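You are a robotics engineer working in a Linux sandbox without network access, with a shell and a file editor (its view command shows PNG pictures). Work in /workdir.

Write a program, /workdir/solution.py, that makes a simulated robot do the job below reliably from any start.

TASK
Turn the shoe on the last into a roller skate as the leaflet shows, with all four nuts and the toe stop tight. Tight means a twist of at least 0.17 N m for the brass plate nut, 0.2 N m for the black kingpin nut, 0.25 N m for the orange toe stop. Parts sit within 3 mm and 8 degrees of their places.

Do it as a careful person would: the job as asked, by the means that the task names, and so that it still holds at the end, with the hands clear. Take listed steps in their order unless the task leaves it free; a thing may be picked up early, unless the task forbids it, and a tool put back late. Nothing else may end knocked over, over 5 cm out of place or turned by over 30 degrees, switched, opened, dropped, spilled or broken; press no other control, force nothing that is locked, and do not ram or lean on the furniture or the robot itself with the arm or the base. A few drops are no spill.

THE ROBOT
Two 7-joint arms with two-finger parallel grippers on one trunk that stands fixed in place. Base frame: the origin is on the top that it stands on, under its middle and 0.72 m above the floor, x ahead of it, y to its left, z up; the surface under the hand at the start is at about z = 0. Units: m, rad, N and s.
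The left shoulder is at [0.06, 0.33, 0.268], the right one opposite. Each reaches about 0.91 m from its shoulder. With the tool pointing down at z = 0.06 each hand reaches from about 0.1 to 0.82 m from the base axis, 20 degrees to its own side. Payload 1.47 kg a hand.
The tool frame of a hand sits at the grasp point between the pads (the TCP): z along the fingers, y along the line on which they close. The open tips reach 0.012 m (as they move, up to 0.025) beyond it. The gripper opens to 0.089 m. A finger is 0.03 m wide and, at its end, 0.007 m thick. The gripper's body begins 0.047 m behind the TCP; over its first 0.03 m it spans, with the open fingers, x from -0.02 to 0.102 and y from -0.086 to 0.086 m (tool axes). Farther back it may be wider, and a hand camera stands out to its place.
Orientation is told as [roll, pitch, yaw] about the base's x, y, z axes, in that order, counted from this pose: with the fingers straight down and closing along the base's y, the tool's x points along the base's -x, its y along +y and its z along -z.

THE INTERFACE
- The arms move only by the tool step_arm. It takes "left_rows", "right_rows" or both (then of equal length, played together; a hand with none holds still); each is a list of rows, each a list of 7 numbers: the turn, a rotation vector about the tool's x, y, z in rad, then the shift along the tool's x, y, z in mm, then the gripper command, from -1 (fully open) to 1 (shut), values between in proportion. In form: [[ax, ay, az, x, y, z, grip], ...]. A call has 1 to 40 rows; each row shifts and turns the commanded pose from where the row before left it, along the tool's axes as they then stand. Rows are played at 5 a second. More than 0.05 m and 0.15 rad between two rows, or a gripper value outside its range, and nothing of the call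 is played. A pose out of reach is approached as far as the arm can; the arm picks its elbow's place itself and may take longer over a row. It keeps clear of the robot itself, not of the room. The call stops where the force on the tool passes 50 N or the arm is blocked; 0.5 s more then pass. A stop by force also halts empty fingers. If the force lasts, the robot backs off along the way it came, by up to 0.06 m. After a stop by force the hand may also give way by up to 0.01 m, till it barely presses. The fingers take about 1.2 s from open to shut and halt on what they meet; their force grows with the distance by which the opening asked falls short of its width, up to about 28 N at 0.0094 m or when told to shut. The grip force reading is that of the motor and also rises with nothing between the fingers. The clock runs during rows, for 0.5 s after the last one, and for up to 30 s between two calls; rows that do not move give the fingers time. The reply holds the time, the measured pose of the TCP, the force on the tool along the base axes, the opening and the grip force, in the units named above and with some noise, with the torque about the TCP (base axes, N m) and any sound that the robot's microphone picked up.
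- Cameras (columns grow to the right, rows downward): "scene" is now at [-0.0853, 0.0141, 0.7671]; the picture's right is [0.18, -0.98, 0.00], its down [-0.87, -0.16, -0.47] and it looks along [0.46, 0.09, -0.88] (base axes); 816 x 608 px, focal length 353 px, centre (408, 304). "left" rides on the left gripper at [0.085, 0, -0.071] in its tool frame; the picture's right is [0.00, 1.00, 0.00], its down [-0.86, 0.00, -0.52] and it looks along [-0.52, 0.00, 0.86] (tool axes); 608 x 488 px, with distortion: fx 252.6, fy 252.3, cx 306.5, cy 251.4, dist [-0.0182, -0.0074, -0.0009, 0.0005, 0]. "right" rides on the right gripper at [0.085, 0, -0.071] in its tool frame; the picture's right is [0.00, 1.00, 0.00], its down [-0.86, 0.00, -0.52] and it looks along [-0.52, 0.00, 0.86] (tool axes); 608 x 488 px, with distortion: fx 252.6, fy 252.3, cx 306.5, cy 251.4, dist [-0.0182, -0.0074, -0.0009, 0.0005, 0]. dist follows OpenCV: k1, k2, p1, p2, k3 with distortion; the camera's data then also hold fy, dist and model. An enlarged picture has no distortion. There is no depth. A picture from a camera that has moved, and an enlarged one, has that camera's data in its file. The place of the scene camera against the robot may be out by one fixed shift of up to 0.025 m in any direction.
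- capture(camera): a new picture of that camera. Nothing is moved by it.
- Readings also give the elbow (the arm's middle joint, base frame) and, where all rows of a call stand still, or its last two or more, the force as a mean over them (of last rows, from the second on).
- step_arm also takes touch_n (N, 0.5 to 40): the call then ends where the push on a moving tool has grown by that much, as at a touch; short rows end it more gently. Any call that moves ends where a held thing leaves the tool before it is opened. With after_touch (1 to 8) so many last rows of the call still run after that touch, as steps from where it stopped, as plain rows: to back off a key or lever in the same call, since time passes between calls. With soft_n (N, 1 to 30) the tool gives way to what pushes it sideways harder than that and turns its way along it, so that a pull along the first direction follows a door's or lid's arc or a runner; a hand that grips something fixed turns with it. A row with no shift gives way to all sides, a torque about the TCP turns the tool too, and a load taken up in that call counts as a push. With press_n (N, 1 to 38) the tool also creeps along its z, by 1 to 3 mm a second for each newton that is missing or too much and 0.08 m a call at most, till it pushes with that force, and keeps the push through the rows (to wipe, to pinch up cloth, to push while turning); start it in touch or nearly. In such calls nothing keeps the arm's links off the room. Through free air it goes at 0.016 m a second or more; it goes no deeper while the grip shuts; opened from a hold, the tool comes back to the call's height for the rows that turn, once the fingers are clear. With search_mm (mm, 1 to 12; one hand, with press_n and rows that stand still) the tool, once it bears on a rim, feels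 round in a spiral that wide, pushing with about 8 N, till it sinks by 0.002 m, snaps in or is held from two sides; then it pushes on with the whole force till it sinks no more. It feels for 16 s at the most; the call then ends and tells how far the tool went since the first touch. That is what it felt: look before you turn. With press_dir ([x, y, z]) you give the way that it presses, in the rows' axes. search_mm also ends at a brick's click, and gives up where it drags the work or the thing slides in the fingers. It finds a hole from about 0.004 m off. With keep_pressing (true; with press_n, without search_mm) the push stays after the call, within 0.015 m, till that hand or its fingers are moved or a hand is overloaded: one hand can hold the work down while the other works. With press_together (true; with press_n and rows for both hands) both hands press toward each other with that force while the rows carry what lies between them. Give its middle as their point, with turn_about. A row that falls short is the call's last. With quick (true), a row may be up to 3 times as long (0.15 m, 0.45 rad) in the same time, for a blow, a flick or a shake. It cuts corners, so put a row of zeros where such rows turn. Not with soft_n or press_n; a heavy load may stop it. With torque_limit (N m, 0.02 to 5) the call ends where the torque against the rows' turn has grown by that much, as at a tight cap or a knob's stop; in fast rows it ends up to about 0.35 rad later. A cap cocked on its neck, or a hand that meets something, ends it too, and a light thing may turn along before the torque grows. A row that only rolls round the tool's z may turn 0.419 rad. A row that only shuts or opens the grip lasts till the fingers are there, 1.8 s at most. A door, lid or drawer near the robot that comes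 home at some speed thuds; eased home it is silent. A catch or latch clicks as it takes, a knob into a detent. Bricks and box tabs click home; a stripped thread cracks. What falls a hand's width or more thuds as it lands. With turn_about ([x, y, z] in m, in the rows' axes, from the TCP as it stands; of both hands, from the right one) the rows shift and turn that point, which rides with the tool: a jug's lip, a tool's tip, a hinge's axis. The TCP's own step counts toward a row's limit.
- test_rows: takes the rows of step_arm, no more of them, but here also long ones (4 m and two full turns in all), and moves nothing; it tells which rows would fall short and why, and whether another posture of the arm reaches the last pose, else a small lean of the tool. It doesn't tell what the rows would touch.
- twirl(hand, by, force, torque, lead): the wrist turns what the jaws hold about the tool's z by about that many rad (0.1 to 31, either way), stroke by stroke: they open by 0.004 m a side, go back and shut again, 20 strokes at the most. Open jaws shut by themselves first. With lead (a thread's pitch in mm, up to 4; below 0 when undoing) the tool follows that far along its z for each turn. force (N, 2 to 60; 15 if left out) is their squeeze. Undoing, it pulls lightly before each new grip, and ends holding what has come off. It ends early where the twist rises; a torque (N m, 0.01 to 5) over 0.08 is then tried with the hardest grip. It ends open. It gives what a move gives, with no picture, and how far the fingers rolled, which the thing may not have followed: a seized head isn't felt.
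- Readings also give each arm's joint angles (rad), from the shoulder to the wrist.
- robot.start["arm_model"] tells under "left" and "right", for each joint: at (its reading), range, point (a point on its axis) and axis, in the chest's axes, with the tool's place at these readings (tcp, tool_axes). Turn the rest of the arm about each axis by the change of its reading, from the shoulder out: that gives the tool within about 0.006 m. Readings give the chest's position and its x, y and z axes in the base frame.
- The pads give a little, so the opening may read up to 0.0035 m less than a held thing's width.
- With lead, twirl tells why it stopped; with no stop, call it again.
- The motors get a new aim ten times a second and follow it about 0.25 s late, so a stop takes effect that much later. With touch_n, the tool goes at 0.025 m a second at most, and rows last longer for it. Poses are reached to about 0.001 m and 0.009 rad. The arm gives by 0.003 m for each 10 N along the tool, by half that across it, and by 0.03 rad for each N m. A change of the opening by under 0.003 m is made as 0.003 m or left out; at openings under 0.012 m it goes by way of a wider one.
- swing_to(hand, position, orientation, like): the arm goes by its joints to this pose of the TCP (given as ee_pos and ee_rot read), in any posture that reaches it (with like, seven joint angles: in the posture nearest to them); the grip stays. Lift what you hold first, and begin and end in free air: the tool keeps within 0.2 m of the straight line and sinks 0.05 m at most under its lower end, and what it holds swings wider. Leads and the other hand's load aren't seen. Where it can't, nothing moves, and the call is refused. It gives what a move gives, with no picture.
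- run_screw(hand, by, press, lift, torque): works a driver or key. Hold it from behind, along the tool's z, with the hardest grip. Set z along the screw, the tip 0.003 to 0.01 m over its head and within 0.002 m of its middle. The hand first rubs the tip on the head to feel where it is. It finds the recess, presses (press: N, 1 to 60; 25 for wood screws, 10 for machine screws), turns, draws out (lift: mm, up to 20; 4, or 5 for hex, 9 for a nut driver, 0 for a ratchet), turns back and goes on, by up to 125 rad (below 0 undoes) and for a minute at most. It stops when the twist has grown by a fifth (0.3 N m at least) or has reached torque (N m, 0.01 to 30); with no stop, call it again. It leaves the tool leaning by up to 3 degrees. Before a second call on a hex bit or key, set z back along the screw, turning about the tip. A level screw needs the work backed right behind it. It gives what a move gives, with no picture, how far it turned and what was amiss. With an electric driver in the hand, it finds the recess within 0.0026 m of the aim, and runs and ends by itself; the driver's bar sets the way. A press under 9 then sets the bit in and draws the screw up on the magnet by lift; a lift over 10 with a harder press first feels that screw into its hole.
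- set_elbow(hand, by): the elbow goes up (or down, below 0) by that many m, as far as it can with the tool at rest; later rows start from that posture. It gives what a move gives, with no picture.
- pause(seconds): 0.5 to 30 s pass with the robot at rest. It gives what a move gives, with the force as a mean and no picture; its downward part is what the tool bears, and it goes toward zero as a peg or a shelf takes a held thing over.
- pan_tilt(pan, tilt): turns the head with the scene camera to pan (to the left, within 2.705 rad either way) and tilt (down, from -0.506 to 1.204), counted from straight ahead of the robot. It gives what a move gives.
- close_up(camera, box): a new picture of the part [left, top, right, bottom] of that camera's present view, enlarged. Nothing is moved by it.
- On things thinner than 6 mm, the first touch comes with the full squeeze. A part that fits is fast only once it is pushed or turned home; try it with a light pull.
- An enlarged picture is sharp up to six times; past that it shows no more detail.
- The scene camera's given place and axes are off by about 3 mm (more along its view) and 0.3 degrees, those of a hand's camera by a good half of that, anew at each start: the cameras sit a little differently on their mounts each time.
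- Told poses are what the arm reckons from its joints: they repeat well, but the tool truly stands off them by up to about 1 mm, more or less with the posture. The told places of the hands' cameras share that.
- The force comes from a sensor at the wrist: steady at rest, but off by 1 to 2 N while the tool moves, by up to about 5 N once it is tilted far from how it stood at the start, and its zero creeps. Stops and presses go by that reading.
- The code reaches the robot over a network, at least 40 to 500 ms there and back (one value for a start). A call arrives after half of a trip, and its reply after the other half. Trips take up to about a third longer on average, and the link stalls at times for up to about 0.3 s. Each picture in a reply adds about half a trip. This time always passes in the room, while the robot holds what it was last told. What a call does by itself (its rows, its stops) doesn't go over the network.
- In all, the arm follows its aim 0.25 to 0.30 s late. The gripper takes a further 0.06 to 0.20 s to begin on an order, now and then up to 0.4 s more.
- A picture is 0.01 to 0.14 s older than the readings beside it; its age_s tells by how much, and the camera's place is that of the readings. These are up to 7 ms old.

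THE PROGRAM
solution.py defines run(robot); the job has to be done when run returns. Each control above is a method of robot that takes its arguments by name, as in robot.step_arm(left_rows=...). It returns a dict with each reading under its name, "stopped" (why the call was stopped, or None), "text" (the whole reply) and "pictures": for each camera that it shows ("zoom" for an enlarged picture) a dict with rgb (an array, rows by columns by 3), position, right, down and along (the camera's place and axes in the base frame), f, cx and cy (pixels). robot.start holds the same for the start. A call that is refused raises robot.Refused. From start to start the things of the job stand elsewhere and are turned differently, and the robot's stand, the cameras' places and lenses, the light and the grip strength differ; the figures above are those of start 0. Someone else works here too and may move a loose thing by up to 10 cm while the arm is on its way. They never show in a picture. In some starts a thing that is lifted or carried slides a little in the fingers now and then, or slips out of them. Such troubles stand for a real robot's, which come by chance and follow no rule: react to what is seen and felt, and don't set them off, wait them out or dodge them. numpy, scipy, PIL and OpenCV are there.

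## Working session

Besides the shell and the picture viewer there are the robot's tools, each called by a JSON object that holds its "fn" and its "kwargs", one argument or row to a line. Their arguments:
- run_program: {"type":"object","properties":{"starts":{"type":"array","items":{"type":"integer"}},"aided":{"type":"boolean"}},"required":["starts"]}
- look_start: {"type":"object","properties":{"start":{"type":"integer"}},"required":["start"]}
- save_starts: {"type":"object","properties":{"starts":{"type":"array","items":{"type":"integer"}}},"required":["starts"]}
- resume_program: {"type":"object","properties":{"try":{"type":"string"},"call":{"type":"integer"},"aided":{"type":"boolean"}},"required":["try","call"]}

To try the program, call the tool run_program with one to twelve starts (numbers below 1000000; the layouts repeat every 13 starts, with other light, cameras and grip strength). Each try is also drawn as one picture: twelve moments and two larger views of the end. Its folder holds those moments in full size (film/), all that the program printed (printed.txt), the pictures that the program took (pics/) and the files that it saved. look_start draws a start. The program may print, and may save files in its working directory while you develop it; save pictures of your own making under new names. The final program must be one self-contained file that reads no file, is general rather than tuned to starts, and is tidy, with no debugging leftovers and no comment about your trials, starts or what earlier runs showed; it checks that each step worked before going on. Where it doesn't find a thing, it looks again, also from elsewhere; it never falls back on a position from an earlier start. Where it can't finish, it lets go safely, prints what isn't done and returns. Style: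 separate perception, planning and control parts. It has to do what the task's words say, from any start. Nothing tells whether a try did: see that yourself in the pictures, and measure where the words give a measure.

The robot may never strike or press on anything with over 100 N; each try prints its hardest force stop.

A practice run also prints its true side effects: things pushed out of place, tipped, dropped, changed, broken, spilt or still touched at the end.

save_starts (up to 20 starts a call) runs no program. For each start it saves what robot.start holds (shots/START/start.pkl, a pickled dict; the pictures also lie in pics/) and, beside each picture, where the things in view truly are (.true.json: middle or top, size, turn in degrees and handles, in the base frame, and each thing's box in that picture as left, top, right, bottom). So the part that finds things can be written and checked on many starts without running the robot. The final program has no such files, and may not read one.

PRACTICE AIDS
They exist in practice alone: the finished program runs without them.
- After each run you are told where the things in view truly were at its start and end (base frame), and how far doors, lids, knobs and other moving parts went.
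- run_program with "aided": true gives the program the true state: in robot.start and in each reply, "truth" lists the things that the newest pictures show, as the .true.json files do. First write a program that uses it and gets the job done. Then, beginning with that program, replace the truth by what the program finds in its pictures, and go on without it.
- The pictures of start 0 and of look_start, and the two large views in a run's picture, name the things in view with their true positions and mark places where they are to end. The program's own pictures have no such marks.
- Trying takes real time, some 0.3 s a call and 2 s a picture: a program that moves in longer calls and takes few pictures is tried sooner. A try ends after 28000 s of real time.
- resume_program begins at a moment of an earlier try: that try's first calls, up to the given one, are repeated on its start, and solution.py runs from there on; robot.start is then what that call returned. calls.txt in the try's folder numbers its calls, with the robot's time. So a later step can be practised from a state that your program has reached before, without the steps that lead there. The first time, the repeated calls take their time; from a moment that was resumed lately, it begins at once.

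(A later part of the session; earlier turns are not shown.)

```bash
cd /workdir; cat src/a_geometry.py src/b_kit.py
```

```text
"""Builds a roller skate on the shoe that sits on the last, step by step as the leaflet shows.

Lengths are in mm and angles in degrees, except for joint angles (rad) and at the robot's
interface.  A pose is a 4 x 4 matrix.  The file has five parts: geometry, the kit, perception,
planning and control.
"""
import itertools
from dataclasses import dataclass, field
from functools import cached_property, lru_cache

import cv2
import numpy as np
from scipy.spatial.transform import Rotation


class Trouble(Exception):
    """Something did not work out; the text says what."""


# =================================================================================================
# Geometry
# =================================================================================================

X, Y, Z = np.eye(3)
DOWN = np.diag([-1.0, 1.0, -1.0, 1.0])      # the tool, pointing down and closing along y


def shift(x=0.0, y=0.0, z=0.0):
    pose = np.eye(4)
    pose[:3, 3] = x, y, z
    return pose


def spin(vector):
    """The turn by a rotation vector in rad."""
    pose = np.eye(4)
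    pose[:3, :3] = cv2.Rodrigues(np.array(vector, float))[0]
    return pose


def turn(axis, degrees):
    return spin(unit(axis) * np.radians(degrees))


def rotation_vector(pose):
    return Rotation.from_matrix(pose[:3, :3]).as_rotvec()


def inverse(pose):
    return np.linalg.inv(pose)


def carry(pose, points):
    """Points given in the frame of a pose, told in the frame that the pose is told in."""
    return np.asarray(points, float) @ pose[:3, :3].T + pose[:3, 3]


def place_of(pose):
    return pose[:3, 3].copy()


def moved_to(pose, place):
    pose = pose.copy()
    pose[:3, 3] = place
    return pose


def length(vectors):
    return np.linalg.norm(vectors, axis=-1)


def unit(vectors):
    vectors = np.asarray(vectors, float)
    return vectors / np.maximum(length(vectors), 1e-9)[..., None]


def angle_between(a, b):
    return np.degrees(np.arccos(np.clip(unit(a) @ unit(b), -1, 1)))


def tilt_of(pose):
    return angle_between(pose[:3, 2], Z)


def heading_of(pose):
    return np.degrees(np.arctan2(pose[1, 0], pose[0, 0]))


def aligning(a, b):
    """The smallest turn that takes direction a to direction b."""
    axis = np.cross(a, b)
    if length(axis) < 1e-9:
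        axis = np.cross(a, X if abs(unit(a)[0]) < 0.9 else Y)
    return turn(axis, angle_between(a, b))


def gap_between(a, b):
    """How far apart two poses are: (mm, degrees)."""
    return length(a[:3, 3] - b[:3, 3]), np.degrees(length(rotation_vector(inverse(a) @ b)))


def spaced(low, high, step):
    """The middles of the pieces that a stretch falls into, each a step long at the most."""
    count = max(1, int(np.ceil(abs(high - low) / step)))
    return low + (high - low) * (np.arange(count) + 0.5) / count


class Solid:
    """A solid in a frame of its own.

    Its edges are told as rows of a point, the tangent and the normals of the two faces that meet.
    """

    def __init__(self, frame):
        self.frame, self.back = frame, inverse(frame)

    def placed(self, rows):
        rows = np.reshape(rows, (-1, 4, 3)) @ self.frame[:3, :3].T
        rows[:, 0] += self.frame[:3, 3]
        return rows

    def limbs(self, eye, step):
        """The edges along which round faces turn away from an eye."""
        return self.placed([])


class Prism(Solid):
    """A solid between two heights, over a polygon whose corners run anticlockwise."""

    def __init__(self, corners, z, frame=np.eye(4)):
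        super().__init__(frame)
        self.corners, self.z = np.array(corners, float), z
        self.low, self.high = np.r_[self.corners.min(0), z[0]], np.r_[self.corners.max(0), z[1]]

    def covers(self, points):
        x, y = points[..., 0, None], points[..., 1, None]
        (x0, y0), (x1, y1) = self.corners.T, np.roll(self.corners, -1, 0).T
        crossing = ((y0 > y) != (y1 > y)) & (x < x0 + (y - y0) * (x1 - x0) / (y1 - y0 + 1e-12))
        return crossing.sum(-1) % 2 == 1

    def holds(self, points):
        points = carry(self.back, points)
        inside = ((points > self.low) & (points < self.high)).all(-1)
        inside[inside] = self.covers(points[inside])
        return inside

    def creases(self, step):
        corners = np.c_[self.corners, 0 * self.corners[:, 0]]
        sides = np.roll(corners, -1, 0) - corners
        normals, rows = np.cross(unit(sides), Z), []
        for corner, side, normal, last in zip(corners, sides, normals, np.roll(normals, 1, 0)):
            rows += [[corner + z * Z, Z, last, normal] for z in spaced(*self.z, step)]
            rows += [[corner + share * side + z * Z, unit(side), normal, face]
                     for share in spaced(0, 1, step / length(side)) for z, face in zip(self.z, (-Z, Z))]
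        return self.placed(rows)

    def skin(self, step):
        """Points all over the surface."""
        rim = np.concatenate([np.linspace(a, b, int(np.ceil(length(b - a) / step)), endpoint=False)
                              for a, b in zip(self.corners, np.roll(self.corners, -1, 0))])
        face = np.stack(np.meshgrid(*(spaced(self.low[i], self.high[i], step) for i in (0, 1))), -1).reshape(-1, 2)
        layers = [(rim, z) for z in np.linspace(*self.z, 1 + int(np.ceil(np.ptp(self.z) / step)))]
        layers += [(face[self.covers(face)], z) for z in self.z]
        return carry(self.frame, np.concatenate([np.c_[points, np.full(len(points), z)] for points, z in layers]))


class Box(Prism):
    """A solid between limits in x, y and z."""

    def __init__(self, x, y, z):
        (x0, x1), (y0, y1) = sorted(x), sorted(y)
        super().__init__([(x0, y0), (x1, y0), (x1, y1), (x0, y1)], sorted(z))

    def holds(self, points):
        return ((points > self.low) & (points < self.high)).all(-1)


class Lathe(Solid):
    """A solid turned about the z axis, from (radius, height) pairs, bottom to top."""

    def __init__(self, profile, frame=np.eye(4), bore=0.0):
        super().__init__(frame)
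        self.profile, self.bore = np.array(profile, float), bore
        self.corners = np.vstack([[bore, self.profile[0, 1]], self.profile, [bore, self.profile[-1, 1]]])
        self.normals = unit(np.roll(self.corners, -1, 0) - self.corners)[:, ::-1] * (1, -1)

    def holds(self, points):
        x, y, z = np.moveaxis(carry(self.back, points), -1, 0)
        radius = np.hypot(x, y)
        return (radius < np.interp(z, *self.profile.T[::-1], left=-1, right=-1)) & (radius >= self.bore)

    def swept(self, angles, point, tangent, first, second):
        """Edge rows from (radius, height) vectors; with no tangent they run round the axis."""
        outward = np.stack([np.cos(angles), np.sin(angles), 0 * angles], -1)
        point, first, second = (v[..., :1] * outward + v[..., 1:] * Z for v in (point, first, second))
        along = np.cross(Z, outward) if tangent is None else tangent[0] * outward + tangent[1] * Z
        return self.placed(np.stack([point, along, first, second], 1))

    def creases(self, step):
        return np.concatenate([
            self.swept(spaced(0, 2 * np.pi, min(step / corner[0], 0.4)), corner, None, last, normal)
            for corner, normal, last in zip(self.corners, self.normals, np.roll(self.normals, 1, 0)) if corner[0]])

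    def limbs(self, eye, step):
        x, y, z = carry(self.back, eye)
        rows = [self.placed([])]
        for low, high, normal in zip(self.corners[1:-2], self.corners[2:-1], self.normals[1:-2]):
            cosine = (normal @ low - normal[1] * z) / max(normal[0] * np.hypot(x, y), 1e-9)
            if abs(cosine) < 0.95:
                points = low + spaced(0, 1, step / length(high - low))[:, None] * (high - low)
                for sign in (-1, 1):
                    angles = np.full(len(points), np.arctan2(y, x) + sign * np.arccos(cosine))
                    rows.append(self.swept(angles, points, unit(high - low), normal, normal))
        return np.concatenate(rows)

    def skin(self, step):
        rows = []
        for low, high, normal in zip(self.corners[:-1], self.corners[1:], self.normals):
            for point in np.linspace(low, high, int(np.ceil(length(high - low) / step)), endpoint=False):
                angles = spaced(0, 2 * np.pi, min(step / max(point[0], 1e-3), 0.8))
                rows.append(self.swept(angles, point, None, normal, normal)[:, 0])
        return np.concatenate(rows)


class Shape:
    """Solids that make up one rigid thing; step is the spacing of the points along its edges."""

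    def __init__(self, *solids, step=2.0):
        self.solids, self.step = solids, step

    def holds(self, points):
        inside = ((points > self.skin.min(0) - 1) & (points < self.skin.max(0) + 1)).all(-1)
        inside[inside] = np.any([solid.holds(points[inside]) for solid in self.solids], axis=0)
        return inside

    @cached_property
    def skin(self):
        return np.concatenate([solid.skin(2 * self.step) for solid in self.solids])

    @cached_property
    def creases(self):
        rows = np.concatenate([solid.creases(self.step) for solid in self.solids])
        points, _, first, second = rows.transpose(1, 0, 2)
        flush = self.holds(points + 0.2 * first - 0.1 * second) | self.holds(points + 0.2 * second - 0.1 * first)
        return rows[~flush]

    def edges(self, eye, screens=()):
        """Points and tangents of the edges that an eye sees past some (shape, pose) screens."""
        towards = unit(eye - self.creases[:, 0])
        first, second = (np.sum(self.creases[:, i] * towards, 1) for i in (2, 3))
        sharp = np.sum(self.creases[:, 2] * self.creases[:, 3], 1) < 0.78
        shown = (np.maximum(first, second) > 0) & (sharp | (np.minimum(first, second) < 0))
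        rows = np.concatenate([self.creases[shown], *(solid.limbs(eye, self.step) for solid in self.solids)])
        rows = rows[self.in_sight(rows[:, 0] + 0.2 * (rows[:, 2] + rows[:, 3]), eye, screens)]
        return rows[:, 0], rows[:, 1]

    def in_sight(self, points, eye, screens=()):
        return ~screened(points, eye, [(self, np.eye(4)), *screens])


def screened(points, eye, screens):
    """Which points are hidden from an eye by any of some (shape, pose) pairs."""
    distances = length(eye - points)[:, None] - 35
    reach = np.minimum(np.r_[np.arange(0.6, 7, 0.57) ** 2, np.arange(54, distances.max(initial=0), 9)], distances)
    rays = points[:, None] + unit(eye - points)[:, None] * reach[..., None]
    hidden = np.zeros(len(points), bool)
    for shape, pose in screens:
        hidden |= shape.holds(carry(inverse(pose), rays)).any(1)
    return hidden


# =================================================================================================
# The kit: the shapes of the parts, of the shoe on its board and of the hand
# =================================================================================================

@dataclass(frozen=True, eq=False)
class Part:
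    name: str
    shape: Shape
    width: float            # where the jaws take it
    colour: tuple           # the ranges of its hue, saturation and value
    bite: float             # how far the fingertips reach past the place where it is taken
    count: int = 2
    twist: float = 0.0      # N m that count as tight

    @cached_property
    def size(self):
        return length(self.shape.skin).max()


def tube(diameter, low, high, frame=np.eye(4), hole=0.0):
    return Lathe([(diameter / 2, low), (diameter / 2, high)], frame, hole / 2)


def pin(diameter, low, high, x):
    radius = diameter / 2
    return Lathe([(radius, low), (radius, high - 2), (radius - 1.2, high)], shift(x))


def ring(name, diameter, height, hole, colour, bite, **more):
    shape = Shape(tube(diameter, -height / 2, height / 2, hole=hole), step=1.5)
    return Part(name, shape, diameter, colour, bite, **more)


def colour(hue=(-40, 320), saturation=(0, 1), value=(45, 999)):
    return hue, saturation, value


def rounded(x, y, radius):
    """The corners of a rectangle with rounded ends."""
    middles = [(x[1] - radius, y[1] - radius), (x[0] + radius, y[1] - radius),
               (x[0] + radius, y[0] + radius), (x[1] - radius, y[0] + radius)]
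    return [np.add(middle, radius * turn(Z, 90 * quarter + angle)[:2, 0])
            for quarter, middle in enumerate(middles) for angle in np.linspace(0, 90, 5)]


# The shoe's frame lies on the sole, midway between its studs, with x towards the toe.  It is the
# frame of the seated plate, too.
STUD_X, KINGPIN_X, CUP_X, TOE_X = 21.0, 58.0, 86.0, 129.0
STUD_TIP, KINGPIN_TIP, TOE_TIP = 18.0, 57.0, 27.0
TABLE_TOP, BOARD_TOP, SOLE_TOP = 0.0, 11.0, 151.0       # in the robot's frame
BOARD_X, BOARD_Y = (-402.0, 434.0), (-199.0, 99.0)

PLATE = Part("plate", Shape(
    Prism(rounded((-102.5, 147.5), (-20, 20), 16), (0, 6)),
    *(tube(6.5, 6, 6.3, shift(side * STUD_X)) for side in (-1, 1)),          # the holes, as marks
    *(tube(25, 6, 10, shift(side * KINGPIN_X)) for side in (-1, 1)),
    *(pin(8, 10, KINGPIN_TIP, side * KINGPIN_X) for side in (-1, 1)),
    *(tube(17, 6, 18, shift(side * CUP_X), 9) for side in (-1, 1)),
    pin(8, 6, TOE_TIP, TOE_X)), width=40, colour=colour((195, 230), (0.38, 1)), bite=2, count=1)

# A truck's frame lies in the middle of its axle (y), with x towards the eye for the kingpin.
EYE_X, WHEEL_Y, TRUCK_DROOP = 24.5, 47.0, 23.0
WHEEL = [(23, -15), (25.9, -12.1), (26.9, -9), (26.9, 9), (25.9, 12.1), (23, 15)]
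TRUCK = Part("truck", Shape(
    *(Lathe(WHEEL, shift(y=side * WHEEL_Y) @ turn(X, 90)) for side in (-1, 1)),
    Prism([(7, -6), (7, 4), (4.5, 7), (-4.5, 7), (-7, 4), (-7, -6)], (-30, 30), turn(X, 90)),
    Prism([(-11, -13.5), (11, -13.5), (30, -6), (-30, -6)], (-7, 7), turn(Z, 90) @ turn(X, 90)),
    tube(25, -11.5, -7.3, shift(EYE_X), 9.2)), width=14, colour=colour((40, 62), (0.56, 1)), bite=2.5)

BRASS = ring("brass nut", 20.7, 12, 6.5, colour((37, 80), (0.16, 1)), 3.5, twist=0.17)
RED = ring("red cushion", 23.8, 12, 9.6, colour((-20, 12), (0.35, 1)), 3)
WHITE = ring("white cushion", 21.8, 12, 9.4, colour(saturation=(0, 0.22), value=(110, 999)), 3)
RETAINER = ring("retainer", 25.6, 5, 9.8, colour(saturation=(0, 0.18), value=(72, 999)), 3.2)
BLACK = ring("black nut", 24.7, 12.6, 8.5, colour(saturation=(0, 0.45), value=(0, 112)), 3.3, twist=0.2)
GREEN = ring("green spacer", 21.6, 10, 9.8, colour((115, 170), (0.28, 1)), 2.5, count=1)
TOE_STOP = Part("toe stop", Shape(tube(25.7, -16, -2.5, hole=8.5), Lathe([(20, -2.5), (21, 11), (17, 14), (8, 16)])),
                width=41.5, colour=colour((13, 31), (0.6, 1)), bite=5, count=1, twist=0.25)
RINGS = (BRASS, RED, WHITE, RETAINER, BLACK, GREEN)
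LARGE = (PLATE, TRUCK, TOE_STOP)
ROUND = (TOE_STOP, *RINGS)
THREAD, PITCH = 6.0, 1.0                                 # the way that a nut is screwed, and per turn


@dataclass(frozen=True, eq=False)
class Seat:
    name: str
    part: Part
    pose: np.ndarray        # in the plate's frame
    entry: float            # how far above the seat the part meets the tip of its pin
    tips: float = 0.0       # the height of the fingertips that screw it down

    @property
    def landing(self):
        """How far above the seat the part comes to rest when it is put on its pin."""
        return THREAD if self.part.twist else 0.0


def both_ends(part, x, z, *more):
    return [Seat(f"{part.name} at the {end}", part, turn(Z, yaw) @ shift(-x, 0, z), *more)
            for end, yaw in (("heel", 0), ("toe", 180))]


LEAFLET = [Seat("plate", PLATE, np.eye(4), STUD_TIP),
           *both_ends(BRASS, STUD_X, 11.8, 12, 12.8),
           *both_ends(RED, KINGPIN_X, 17, 46),
           *both_ends(TRUCK, KINGPIN_X + EYE_X, 34.5, 34),
           *both_ends(WHITE, KINGPIN_X, 33.8, 29),
           *both_ends(RETAINER, KINGPIN_X, 42.7, 17),
           *both_ends(BLACK, KINGPIN_X, 51.7, 11.5, 49),
           Seat("green spacer", GREEN, shift(TOE_X, 0, 10.8), 21),
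           Seat("toe stop", TOE_STOP, shift(TOE_X, 0, 31.5), 11.5, 38)]

STUDS = Shape(*(pin(6, 0, STUD_TIP, side * STUD_X) for side in (-1, 1)), step=1.0)
SOLE_RIM = np.array([(-125, 0), (-121, -15), (-108, -29), (-90, -37), (-10, -37), (10, -39), (50, -48),
                     (80, -49), (110, -46), (135, -35), (149, -20), (153, -6), (147, 10), (128, 33),
                     (110, 45), (75, 50), (0, 42), (-90, 37), (-108, 29), (-121, 15)])
SOLE = Shape(Prism(SOLE_RIM, (-1, 0)), step=5.0)
FLOOR = BOARD_TOP - SOLE_TOP                             # the board's top in the shoe's frame
SHOE = Shape(Prism(SOLE_RIM * (1.05, 1.16), (FLOOR, 0)),
             Prism(rounded((-100, 110), (-63, 63), 25), (FLOOR, FLOOR + 12)), step=3.5)
PEGS = [(-234.5, -5), (-344.5, -5)]
RESTS = [*(Box((x - 5, x + 5), (-170, -120), (FLOOR, FLOOR + 10)) for x in (-84.5, 105.5)),    # battens
         *(Box((x - 8, x + 8), (-37, -3), (FLOOR, FLOOR + 7.5)) for x in (335, 397))]          # blocks
STANDS = Shape(*RESTS, *(tube(diameter, FLOOR, FLOOR + height, shift(*peg))
                         for peg in PEGS for diameter, height in ((16, 14.5), (7.5, 26))))
BOARD = Box(BOARD_X, BOARD_Y, (TABLE_TOP - SOLE_TOP, FLOOR))
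BOARD_COLOUR = np.array([122.0, 131.0, 127.0])


class Ground:
    """The table with the board on it, placed by the pose of the shoe."""

    def __init__(self, shoe):
        self.shoe, self.back = shoe, inverse(shoe)

    def over(self, box, points, margin=0.0):
        local = carry(self.back, points)[..., :2]
        return ((local > box.low[:2] - margin) & (local < box.high[:2] + margin)).all(-1)

    def level(self, points, margin=0.0, rests=RESTS):
        """The height of the top under each point."""
        tops = [np.where(self.over(box, points, margin), SOLE_TOP + box.high[2], TABLE_TOP) for box in (BOARD, *rests)]
        return np.max(tops, axis=0)

    def gap(self, shape, pose):
        """How far a shape could sink from a pose."""
        points = carry(pose, shape.skin)
        return (points[:, 2] - self.level(points, -1.5)).min()


CAMERA_PLACE = np.array([85.0, 0.0, -71.0])              # in the tool's frame
WIDEST_OPENING = 89.0


def finger_reach(opening):
    """How far the fingertips stand out beyond the TCP."""
    return np.sqrt(55.0 ** 2 - (opening / 2 - 9) ** 2) - 30.3


@lru_cache(maxsize=None)
def hand_shape(narrow, wide):
    """The room that the hand takes while its opening goes from narrow to wide."""
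    tip, root, inner, outer = finger_reach(narrow), finger_reach(wide), narrow / 2, wide / 2
    finger = [((-15.5, 15.5), (inner, outer + 7), (root - 38, tip)),
              ((-8.5, 8.5), (inner, outer + 14), (root - 38, tip - 9)),
              ((-14.5, 14.5), (inner, outer + 16.5), (root - 44, tip - 38)),
              ((-14.5, 14.5), (min(inner, 15), outer + 22), (root - 49, tip - 44)),
              ((-14.5, 14.5), (min(inner, 10), outer + 34), (-47, tip - 49)),
              ((-8.0, 8.0), (inner, min(outer + 53, 87)), (-90, tip - 59))]
    body = [((-23, 31), (-53, 53), (-90, -46)), ((-38, 38), (-53, 53), (-155, -90)),
            ((-56, -23), (-19, 19), (-122, -78)), ((73, 111), (-22, 22), (-101, -62)),
            ((31, 80), (-8, 8), (-128, -85)), ((-42, 42), (-42, 42), (-290, -155))]
    return Shape(*(Box(x, np.multiply(y, side), z) for x, y, z in finger for side in (-1, 1)),
                 *(Box(*limits) for limits in body))
```

```bash
cd /workdir; cat src/c1_fitting.py src/c2_finding.py
```

```text
# =================================================================================================
# Perception: pictures, and fitting shapes to their edges
# =================================================================================================

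def sample(image, pixels):
    """The image's values at an array (rows, columns, 2) of places between its pixels."""
    return cv2.remap(image, pixels.astype(np.float32), None, cv2.INTER_LINEAR, borderMode=cv2.BORDER_REPLICATE)


def edge_tensor(rgb, blur):
    """Per pixel, two numbers whose product with (cos 2a, sin 2a) is the squared contrast across a."""
    smooth = cv2.GaussianBlur(rgb, (0, 0), blur)
    dx, dy = (cv2.Sobel(smooth, cv2.CV_32F, *order, scale=(1 + blur) / 8) for order in ((1, 0), (0, 1)))
    return np.dstack([(dx * dx - dy * dy).sum(2), 2 * (dx * dy).sum(2)])


def doubled(tangents):
    """(cos 2a, sin 2a) for the directions a across some tangents in a plane."""
    x, y = unit(tangents).T
    return np.stack([y * y - x * x, -2 * x * y], -1)


def certainty(squared_contrast):
    """From 0 for no edge to 1 for a clear one."""
    contrast = np.sqrt(np.maximum(squared_contrast, 0))
    return contrast ** 1.5 / (contrast ** 1.5 + 30)


class Picture:
    """A picture with its camera; screens are the (shape, pose) pairs known to block the view."""

    def __init__(self, data, camera_error=np.zeros(3), tint=1.0, screens=()):
        self.rgb, self.tint = np.float32(np.asarray(data["rgb"]) * tint), tint
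        self.eye = 1000 * np.array(data["position"]) + camera_error
        self.axes = np.array([data["right"], data["down"], data["along"]])
        self.focal = np.array([data["f"], data.get("fy") or data["f"]])
        self.centre = np.array([data["cx"], data["cy"]])
        self.size = np.array(self.rgb.shape[1::-1])
        self.distortion = np.zeros(5) if data.get("dist") is None else np.array(data["dist"])
        self.screens = list(screens)

    @cached_property
    def tensor(self):
        return edge_tensor(self.rgb, np.clip(self.focal[0] / 800, 0.7, 1.5))

    def project(self, points):
        x, y, z = np.moveaxis((points - self.eye) @ self.axes.T, -1, 0)
        x, y = (np.clip(value / np.maximum(z, 1e-3), -1.8, 1.8) for value in (x, y))
        k1, k2, p1, p2, k3 = self.distortion
        r = x * x + y * y
        gain = 1 + r * (k1 + r * (k2 + r * k3))
        bent = x * gain + 2 * p1 * x * y + p2 * (r + 2 * x * x), y * gain + 2 * p2 * x * y + p1 * (r + 2 * y * y)
        return self.centre - 0.5 + self.focal * np.stack(bent, -1)

    def frames(self, points, margin=2.0):
        pixels = self.project(points)
        return ((pixels > margin) & (pixels < self.size - 1 - margin)).all(-1)

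    def shows(self, points):
        return self.frames(points) & ~screened(points, self.eye, self.screens)

    def colours(self, points):
        return sample(self.rgb, self.project(points)[None])[0]

    def onto_level(self, points, height):
        """Where the lines of sight through some points meet a level plane."""
        offsets = points - self.eye
        return self.eye + offsets * (height - self.eye[2]) / offsets[..., 2:]

    def edges_of(self, shape, pose):
        """Points and tangents of the edges that the picture shows of a shape at a pose."""
        back = inverse(pose)
        points, tangents = shape.edges(carry(back, self.eye), [(other, back @ at) for other, at in self.screens])
        squareness = length(np.cross(tangents, unit(points - carry(back, self.eye))))
        shown = self.frames(carry(pose, points)) & (np.diff(np.cumsum(squareness) // 1, prepend=0) > 0)
        return points[shown], tangents[shown]

    def edge_offsets(self, points, tangents, spread):
        """For each edge point: the direction across it, how far off the picture's edge lies that
        way, and how sure that is."""
        across = unit(np.cross(tangents, points - self.eye))
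        pixels = self.project(points)
        steps = np.linspace(-3, 3, 31) * spread
        stride = self.project(points + across) - pixels
        tensor = sample(self.tensor, pixels[:, None] + steps[:, None] * stride[:, None])
        contrast = np.einsum("ijk,ik->ij", tensor, doubled(self.project(points + tangents) - pixels))
        before, middle, after = contrast[:, :-2], contrast[:, 1:-1], contrast[:, 2:]
        peaks = (middle > before) & (middle >= after)
        offsets = steps[1:-1] + 0.1 * spread * (after - before) / np.where(peaks, 2 * middle - before - after, np.inf)
        weights = peaks * certainty(middle) * np.exp(-0.5 * (offsets / spread) ** 2)
        return across, (weights * offsets).sum(1) / (weights.sum(1) + 1e-9), weights.max(1)


@dataclass
class Fit:
    pose: np.ndarray
    quality: float          # the share of the expected edges that were seen


def fit_shape(shape, start, pictures, doubt=(10, 10, 10, 20, 20, 20), spread=1.5, prior=None):
    """Moves a shape until its edges lie on those of the pictures.

    doubt tells how far the prior pose may be out, along (mm) and about (degrees) its own axes;
    spread tells how far the start's edges may be off (mm).
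    """
    prior = start if prior is None else prior
    firmness = np.diag(1 / np.r_[doubt[:3], np.radians(doubt[3:])] ** 2)
    grain = [max(0.3, 0.7 * length(place_of(start) - picture.eye) / picture.focal[0]) for picture in pictures]
    pose, sureness = start, []
    for stage, share in enumerate(np.geomspace(1, 0.15, 12)):
        if stage % 4 == 0:
            edges = [picture.edges_of(shape, pose) for picture in pictures]
        away = inverse(prior) @ pose
        matrix, pull, sureness = firmness.copy(), -firmness @ np.r_[away[:3, 3], rotation_vector(away)], []
        for picture, (points, tangents), finest in zip(pictures, edges, grain):
            if len(points):
                width = max(share * spread, finest)
                points = carry(pose, points)
                across, offsets, sure = picture.edge_offsets(points, tangents @ pose[:3, :3].T, width)
                rows = np.hstack([across @ prior[:3, :3], np.cross(points - pose[:3, 3], across) @ prior[:3, :3]])
                weights = 0.25 * sure / width ** 2
                matrix += rows.T @ (rows * weights[:, None])
                pull += rows.T @ (weights * offsets)
                sureness.extend(sure)
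        step = np.linalg.solve(matrix, pull)
        pose = prior @ moved_to(spin(step[3:]) @ away, away[:3, 3] + step[:3])
    return Fit(pose, sum(sureness) / max(len(sureness), 20))


class TopView:
    """A picture redrawn as if all that it shows lay in one level plane."""

    def __init__(self, picture, middle, reach, pixel):
        self.pixel, count = pixel, int(reach / pixel)
        ticks = pixel * np.arange(-count, count + 1)
        self.points = middle + np.stack(np.meshgrid(ticks, ticks, [0.0]), -1)[:, :, 0]
        coarseness = pixel * picture.focal[0] / length(middle - picture.eye)
        source = cv2.GaussianBlur(picture.rgb, (0, 0), max(0.3, 0.4 * coarseness))
        self.rgb = sample(source, picture.project(self.points))
        self.shown = picture.frames(self.points)

    def cells(self, points):
        """The (column, row) under each point."""
        return np.rint((points - self.points[0, 0])[..., :2] / self.pixel).astype(int)


def search_shape(shape, poses, picture, reach, pixel):
    """Slides each of some poses sideways to where the picture's edges suit it; the best first."""
    middle = np.mean([place_of(pose) for pose in poses], axis=0)
    outlines = []
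    for pose in poses:
        points, tangents = shape.edges(carry(inverse(pose), picture.eye))
        near, far = (picture.onto_level(carry(pose, p), middle[2]) for p in (points, points + tangents))
        outlines.append((near, np.argmax(doubled((far - near)[:, :2]) @ EDGE_WAYS.T, 1)))
    extent = max(np.abs(near - middle).max() for near, _ in outlines)
    view = TopView(picture, middle, reach + extent + 3 * pixel, pixel)
    tensor = edge_tensor(view.rgb, 0.7) * view.shown[..., None]
    layers = [cv2.GaussianBlur(cv2.dilate(certainty(tensor @ way), np.ones((2, 2))), (0, 0), 0.8) for way in EDGE_WAYS]
    count, fits = int(reach / pixel), []
    for pose, (near, ways) in zip(poses, outlines):
        total = sum(layers[way][row - count:row + count + 1, column - count:column + count + 1]
                    for (column, row), way in zip(view.cells(near), ways))
        row, column = np.unravel_index(total.argmax(), total.shape)
        fits.append(Fit(shift(pixel * (column - count), pixel * (row - count)) @ pose, total.max() / len(near)))
    return sorted(fits, key=lambda fit: -fit.quality)


EDGE_WAYS = np.array([(np.cos(a), np.sin(a)) for a in np.arange(8) * np.pi / 4], np.float32)


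# =================================================================================================
# Perception: finding the shoe and the loose parts
# =================================================================================================

@dataclass(eq=False)
class Thing:
    part: Part
    pose: np.ndarray
    quality: float = 1.0                                # how well it was seen
    failed: list = field(default_factory=list)          # the tool poses that did not get it

    @property
    def place(self):
        return place_of(self.pose)

    @property
    def points(self):
        return carry(self.pose, self.part.shape.skin)

    @property
    def rough(self):
        """Its place, and its heading if it has one."""
        return shift(*self.place) @ aligning(Y, Y if self.part in ROUND else self.pose[:3, 1] * (1, 1, 0))


def find_sole(picture, middle, reach):
    """The best match for the rim of the sole, however it is turned."""
    poses = [shift(*middle[:2], SOLE_TOP) @ turn(Z, yaw) for yaw in range(0, 360, 6)]
    fits = [fit_shape(SOLE, fit.pose, [picture], (30, 30, 0.1, 0.1, 0.1, 10), 4)
            for fit in search_shape(SOLE, poses, picture, reach, 3.0)[:6]]
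    return max(fits, key=lambda fit: fit.quality)


def find_studs(picture, shoe):
    """The shoe's pose by its two studs, near an expected one."""
    poses = [shoe @ turn(Z, yaw) @ shift(z=z) for yaw in (-2, 0, 2) for z in (-3.5, 0, 3.5)]
    start = search_shape(STUDS, poses, picture, 12, 0.4)[0].pose
    return fit_shape(STUDS, start, [picture], (10, 10, 10, 0.02, 0.02, 5), 0.8, prior=shoe)


def calibrate(sightings):
    """From (tool, shoe as seen) pairs: the shoe's pose, the camera's error in the tool's frame,
    and how far the sightings disagree."""
    matrix = np.vstack([np.c_[X, Y, -tool[:3, :3]] for tool, _ in sightings])
    seen = np.concatenate([place_of(shoe) - SOLE_TOP * Z for _, shoe in sightings])
    answer = np.linalg.lstsq(matrix, seen, rcond=None)[0]
    along = sum(shoe[:3, 0] for _, shoe in sightings) * (1, 1, 0)
    return shift(*answer[:2], SOLE_TOP) @ aligning(X, along), answer[2:], np.abs(matrix @ answer - seen).max()


def board_tint(picture, ground):
    """The gains that give the board its own colour in a picture, or None if too little shows."""
    points = BOARD.skin(20)
    points = carry(ground.shoe, points[points[:, 2] == FLOOR])
    points = points[picture.shows(points)]
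    return BOARD_COLOUR / np.median(picture.colours(points), 0) if len(points) > 40 else None


def has_colour(part, rgb):
    hue, saturation, value = np.moveaxis(cv2.cvtColor(np.float32(rgb).reshape(-1, 1, 3), cv2.COLOR_RGB2HSV), -1, 0)
    tests = [(low <= measure) & (measure <= high)
             for measure, (low, high) in zip(((hue + 40) % 360 - 40, saturation, value), part.colour)]
    return np.all(tests, axis=0).reshape(np.shape(rgb)[:-1])


def peaks_of(scores, least, apart):
    """The (row, column) of each summit of a map, the highest first."""
    summits = (scores >= least) & (scores == cv2.dilate(scores, np.ones((apart, apart))))
    cells = []
    for cell in sorted(zip(*np.nonzero(summits)), key=lambda cell: -scores[cell]):
        if all(length(np.subtract(cell, other)) > apart / 2 for other in cells):
            cells.append(cell)
    return cells


def in_range(picture, points):
    """Which points a picture shows well enough to tell whether a small part lies there."""
    offsets = points - picture.eye
    return picture.frames(points, 14) & (length(offsets[..., :2]) < -0.9 * offsets[..., 2])


def ground_view(picture, ground):
    """The board and the table around it, as if seen from above."""
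    view = TopView(picture, carry(ground.shoe, (np.mean(BOARD_X), np.mean(BOARD_Y), FLOOR + 9)), 540, 2.0)
    view.shown &= ground.over(BOARD, view.points, 120)
    return view


def find_spots(view, least):
    """Places in a top view where something the size of a ring differs from all around it."""
    levels = np.log(cv2.GaussianBlur(view.rgb, (0, 0), 0.7) + 25)
    look = levels - 0.55 * levels.mean(2, keepdims=True)
    differences = []
    for angle in range(0, 360, 20):
        inner, near, far = (np.roll(look, np.rint(turn(Z, angle)[:2, 0] * radius / view.pixel).astype(int), (0, 1))
                            for radius in (7.5, 14.5, 19))
        differences.append(np.maximum(length(inner - near), length(inner - far)))
    scores = cv2.GaussianBlur(np.sort(differences, axis=0)[1:5].mean(0), (0, 0), 0.8) * view.shown
    return [shift(*view.points[cell]) for cell in peaks_of(scores, least, 11)]


def find_patches(part, view):
    """Rough poses of a large part, by where a top view has its colour in its outline."""
    mask = (has_colour(part, view.rgb) & view.shown).astype(np.float32)
    outline = Shape(*part.shape.solids[:2])
    count = int(1.15 * np.abs(outline.skin).max() / view.pixel) + 6
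    cells = view.pixel * np.stack(np.meshgrid(*[np.arange(-count, count + 1)] * 2, [1.0]), -1)[:, :, 0]
    yaws, scores = [0] if part is TOE_STOP else range(0, 180, 10), []
    for yaw in yaws:
        inside = outline.holds(carry(turn(Z, -yaw), cells)).astype(np.float32)
        around = cv2.dilate(inside, np.ones((11, 11))) - cv2.dilate(inside, np.ones((5, 5)))
        scores.append(cv2.filter2D(mask, -1, inside / inside.sum() - around / around.sum()))
    return [shift(*view.points[cell]) @ turn(Z, yaws[np.argmax([layer[cell] for layer in scores])])
            for cell in peaks_of(np.max(scores, axis=0), 0.58, 21)]


def ways_to_lie(part):
    """The turns in which a part may lie, the usual one first."""
    if part is PLATE:
        return [turn(Z, yaw + flip) for yaw in (0, -4, 4) for flip in (0, 180)]
    if part is TRUCK:
        return [turn(Z, yaw + flip) @ turn(Y, droop)
                for droop in (TRUCK_DROOP, 5, 42) for yaw in (0, -7, 7) for flip in (0, 180)]
    leans = [turn(Z, yaw) @ turn(Y, 36) for yaw in range(0, 360, 30)]
    if part is TOE_STOP:
        return [np.eye(4), turn(Y, 180), *leans, *(turn(Z, yaw) @ turn(Y, 90) for yaw in range(0, 360, 20))]
    return [np.eye(4), *leans, *(turn(Z, yaw) @ turn(Y, 90) for yaw in range(0, 180, 20))]


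def rested(part, pose, picture, ground):
    """A pose slid along the line of sight until the part lies on the ground."""
    for _ in range(2):
        pose = moved_to(pose, picture.onto_level(place_of(pose), pose[2, 3] - ground.gap(part.shape, pose)))
    return pose


def colour_share(part, pose, picture):
    """The share of a part's visible surface that has the part's colour, or is all glare."""
    points = part.shape.skin[::1 + len(part.shape.skin) // 400]
    points = carry(pose, points[part.shape.in_sight(points, carry(inverse(pose), picture.eye))])
    colours = picture.colours(points)
    suits = np.maximum(has_colour(part, colours), ((colours / picture.tint).max(1) > 245) * (part is BRASS) * 0.5)
    return np.sum(suits * picture.shows(points)) / max(picture.shows(points).sum(), 1)


def credence(part, fit, pictures):
    """How far a fit is to be believed, by its edges and its colour."""
    if part not in ROUND:
        return fit.quality
    colours = np.mean([min(1, 0.3 + colour_share(part, fit.pose, picture)) for picture in pictures])
    return fit.quality * colours * (1.25 if part in (BRASS, BLACK) else 1)      # knurled rims blur


def bedded(part, pose, pictures, ground):
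    """A fitted pose, corrected by what is known of things that lie on the ground."""
    if part in ROUND and abs(pose[2, 2]) > np.cos(np.radians(6)):
        pose = shift(*place_of(pose)) @ turn(Y, 0 if pose[2, 2] > 0 else 180)
    gap = ground.gap(part.shape, pose)
    if len(pictures) == 1 and abs(gap) < 7:
        return rested(part, pose, pictures[0], ground)
    return shift(z=-gap) @ pose if abs(gap) < 2.5 else pose


def locate(part, rough, pictures, ground, reach=12.0):
    """The part as it lies near a rough pose, by one picture or more."""
    last, pixel = pictures[-1], 0.6 if part in RINGS else 1.2
    poses = [rested(part, rough @ way, last, ground) for way in ways_to_lie(part)]
    starts = [(fit, (4, 4, 4, 15, 15, 15), 0.9) for fit in search_shape(part.shape, poses, last, reach, pixel)[:3]]
    if part is not TRUCK:
        flat = search_shape(part.shape, poses[:1] if part in ROUND else poses, last, reach, pixel)[:2]
        starts += [(fit, (4, 4, 0.5, 0.2, 0.2, 3), 1.0) for fit in flat]
    things = []
    for start, doubt, trust in starts:
        fit = fit_shape(part.shape, rested(part, start.pose, last, ground), pictures, doubt, 2.5 * pixel)
        things.append(Thing(part, bedded(part, fit.pose, pictures, ground), trust * credence(part, fit, pictures)))
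    return max(things, key=lambda thing: thing.quality)


def identify(parts, rough, pictures, ground):
    """Which of some parts lies at a rough pose, and how; None if none of them does."""
    around = carry(rough, [turn(Z, angle)[:3, 0] * radius for angle in range(0, 360, 15) for radius in (5, 7, 9)])
    colours = pictures[-1].colours(around)
    things = [locate(part, rough, pictures, ground, 9 if part in RINGS else 14) for part in parts
              if part in LARGE or has_colour(part, colours).mean() > (0.03 if part is BRASS else 0.15)]
    return max((thing for thing in things if thing.quality > 0.36), key=lambda thing: thing.quality, default=None)


def find_in_hand(load, tool, picture):
    """A load as it really sits between the jaws, in the tool's frame."""
    part, expected = load.part, tool @ load.pose
    closing = np.abs(load.pose[1, :3])

    def fit(start, way, angle):
        doubt = np.r_[0.3 + way * (1 - closing), 0.5 + angle * closing + 5 * Y * (part is TRUCK)]
        return fit_shape(part.shape, start, [picture], doubt, 1.2 if part in RINGS else 2.0, prior=expected)

    angles = np.arange(-4, 5) * min(10, 400 / part.size)
    slid = search_shape(part.shape, [expected @ turn(closing, angle) for angle in angles], picture, 10,
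                        0.5 if part in RINGS else 1.0)
    firm = fit(expected, 0.6, 2)
    loose = max((fit(start.pose, 4, 20) for start in slid[:3]), key=lambda fit: fit.quality)
    best = loose if loose.quality > max(firm.quality + 0.08, 0.4) else firm
    pose = inverse(tool) @ best.pose
    return Thing(part, moved_to(pose, place_of(pose) * (1, 0, 1)), best.quality)


def find_on_pin(seat, place, picture):
    """The part as it sits on the pin of its seat, at whatever height."""
    things = []
    for height in np.arange(0, seat.entry + 1, 3):
        fit = fit_shape(seat.part.shape, shift(z=height) @ place, [picture], (0.6, 0.6, 2, 2, 2, 2), 1.2)
        things.append(Thing(seat.part, fit.pose, credence(seat.part, fit, [picture]) * (1.15 if height == 0 else 1)))
    return max(things, key=lambda thing: thing.quality)


class Scene:
    """What is known of the shoe, of what is fitted to it and of the loose parts."""

    def __init__(self, shoe, shoulders):
        self.shoe = shoe
        self.plate = np.eye(4)              # in the shoe's frame
        self.fitted, self.loose = [], []
        self.trunk = Shape(tube(110, 0, 700), *(tube(diameter, 0, height, shift(*at[:2])) for at in shoulders
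                                                for diameter, height in ((126, 330), (160, 26))), step=7)

    @property
    def ground(self):
        return Ground(self.shoe)

    def place_for(self, seat):
        return self.shoe @ self.plate @ seat.pose

    def wanted(self, part):
        return part.count - sum(seat.part is part for seat in self.fitted)

    def lying(self, part):
        return [thing for thing in self.loose if thing.part is part]

    def missing(self, part):
        return len(self.lying(part)) < self.wanted(part)

    def add(self, thing):
        """Notes a thing, and forgets the rings that were only a hub or a cup of a large part."""
        self.loose.append(thing)
        large = [other.points for other in self.loose if other.part in LARGE]
        self.loose = [other for other in self.loose if other.part in LARGE
                      or all(length((points - other.place)[:, :2]).min() > 5 for points in large)]

    def solids(self, things):
        """(shape, pose) pairs of all that stands fast and of some loose things."""
        return [(self.trunk, np.eye(4)), *((shape, self.shoe) for shape in (SHOE, STUDS, STANDS)),
                *((seat.part.shape, self.place_for(seat)) for seat in self.fitted),
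                *((thing.part.shape, thing.pose) for thing in things)]
```

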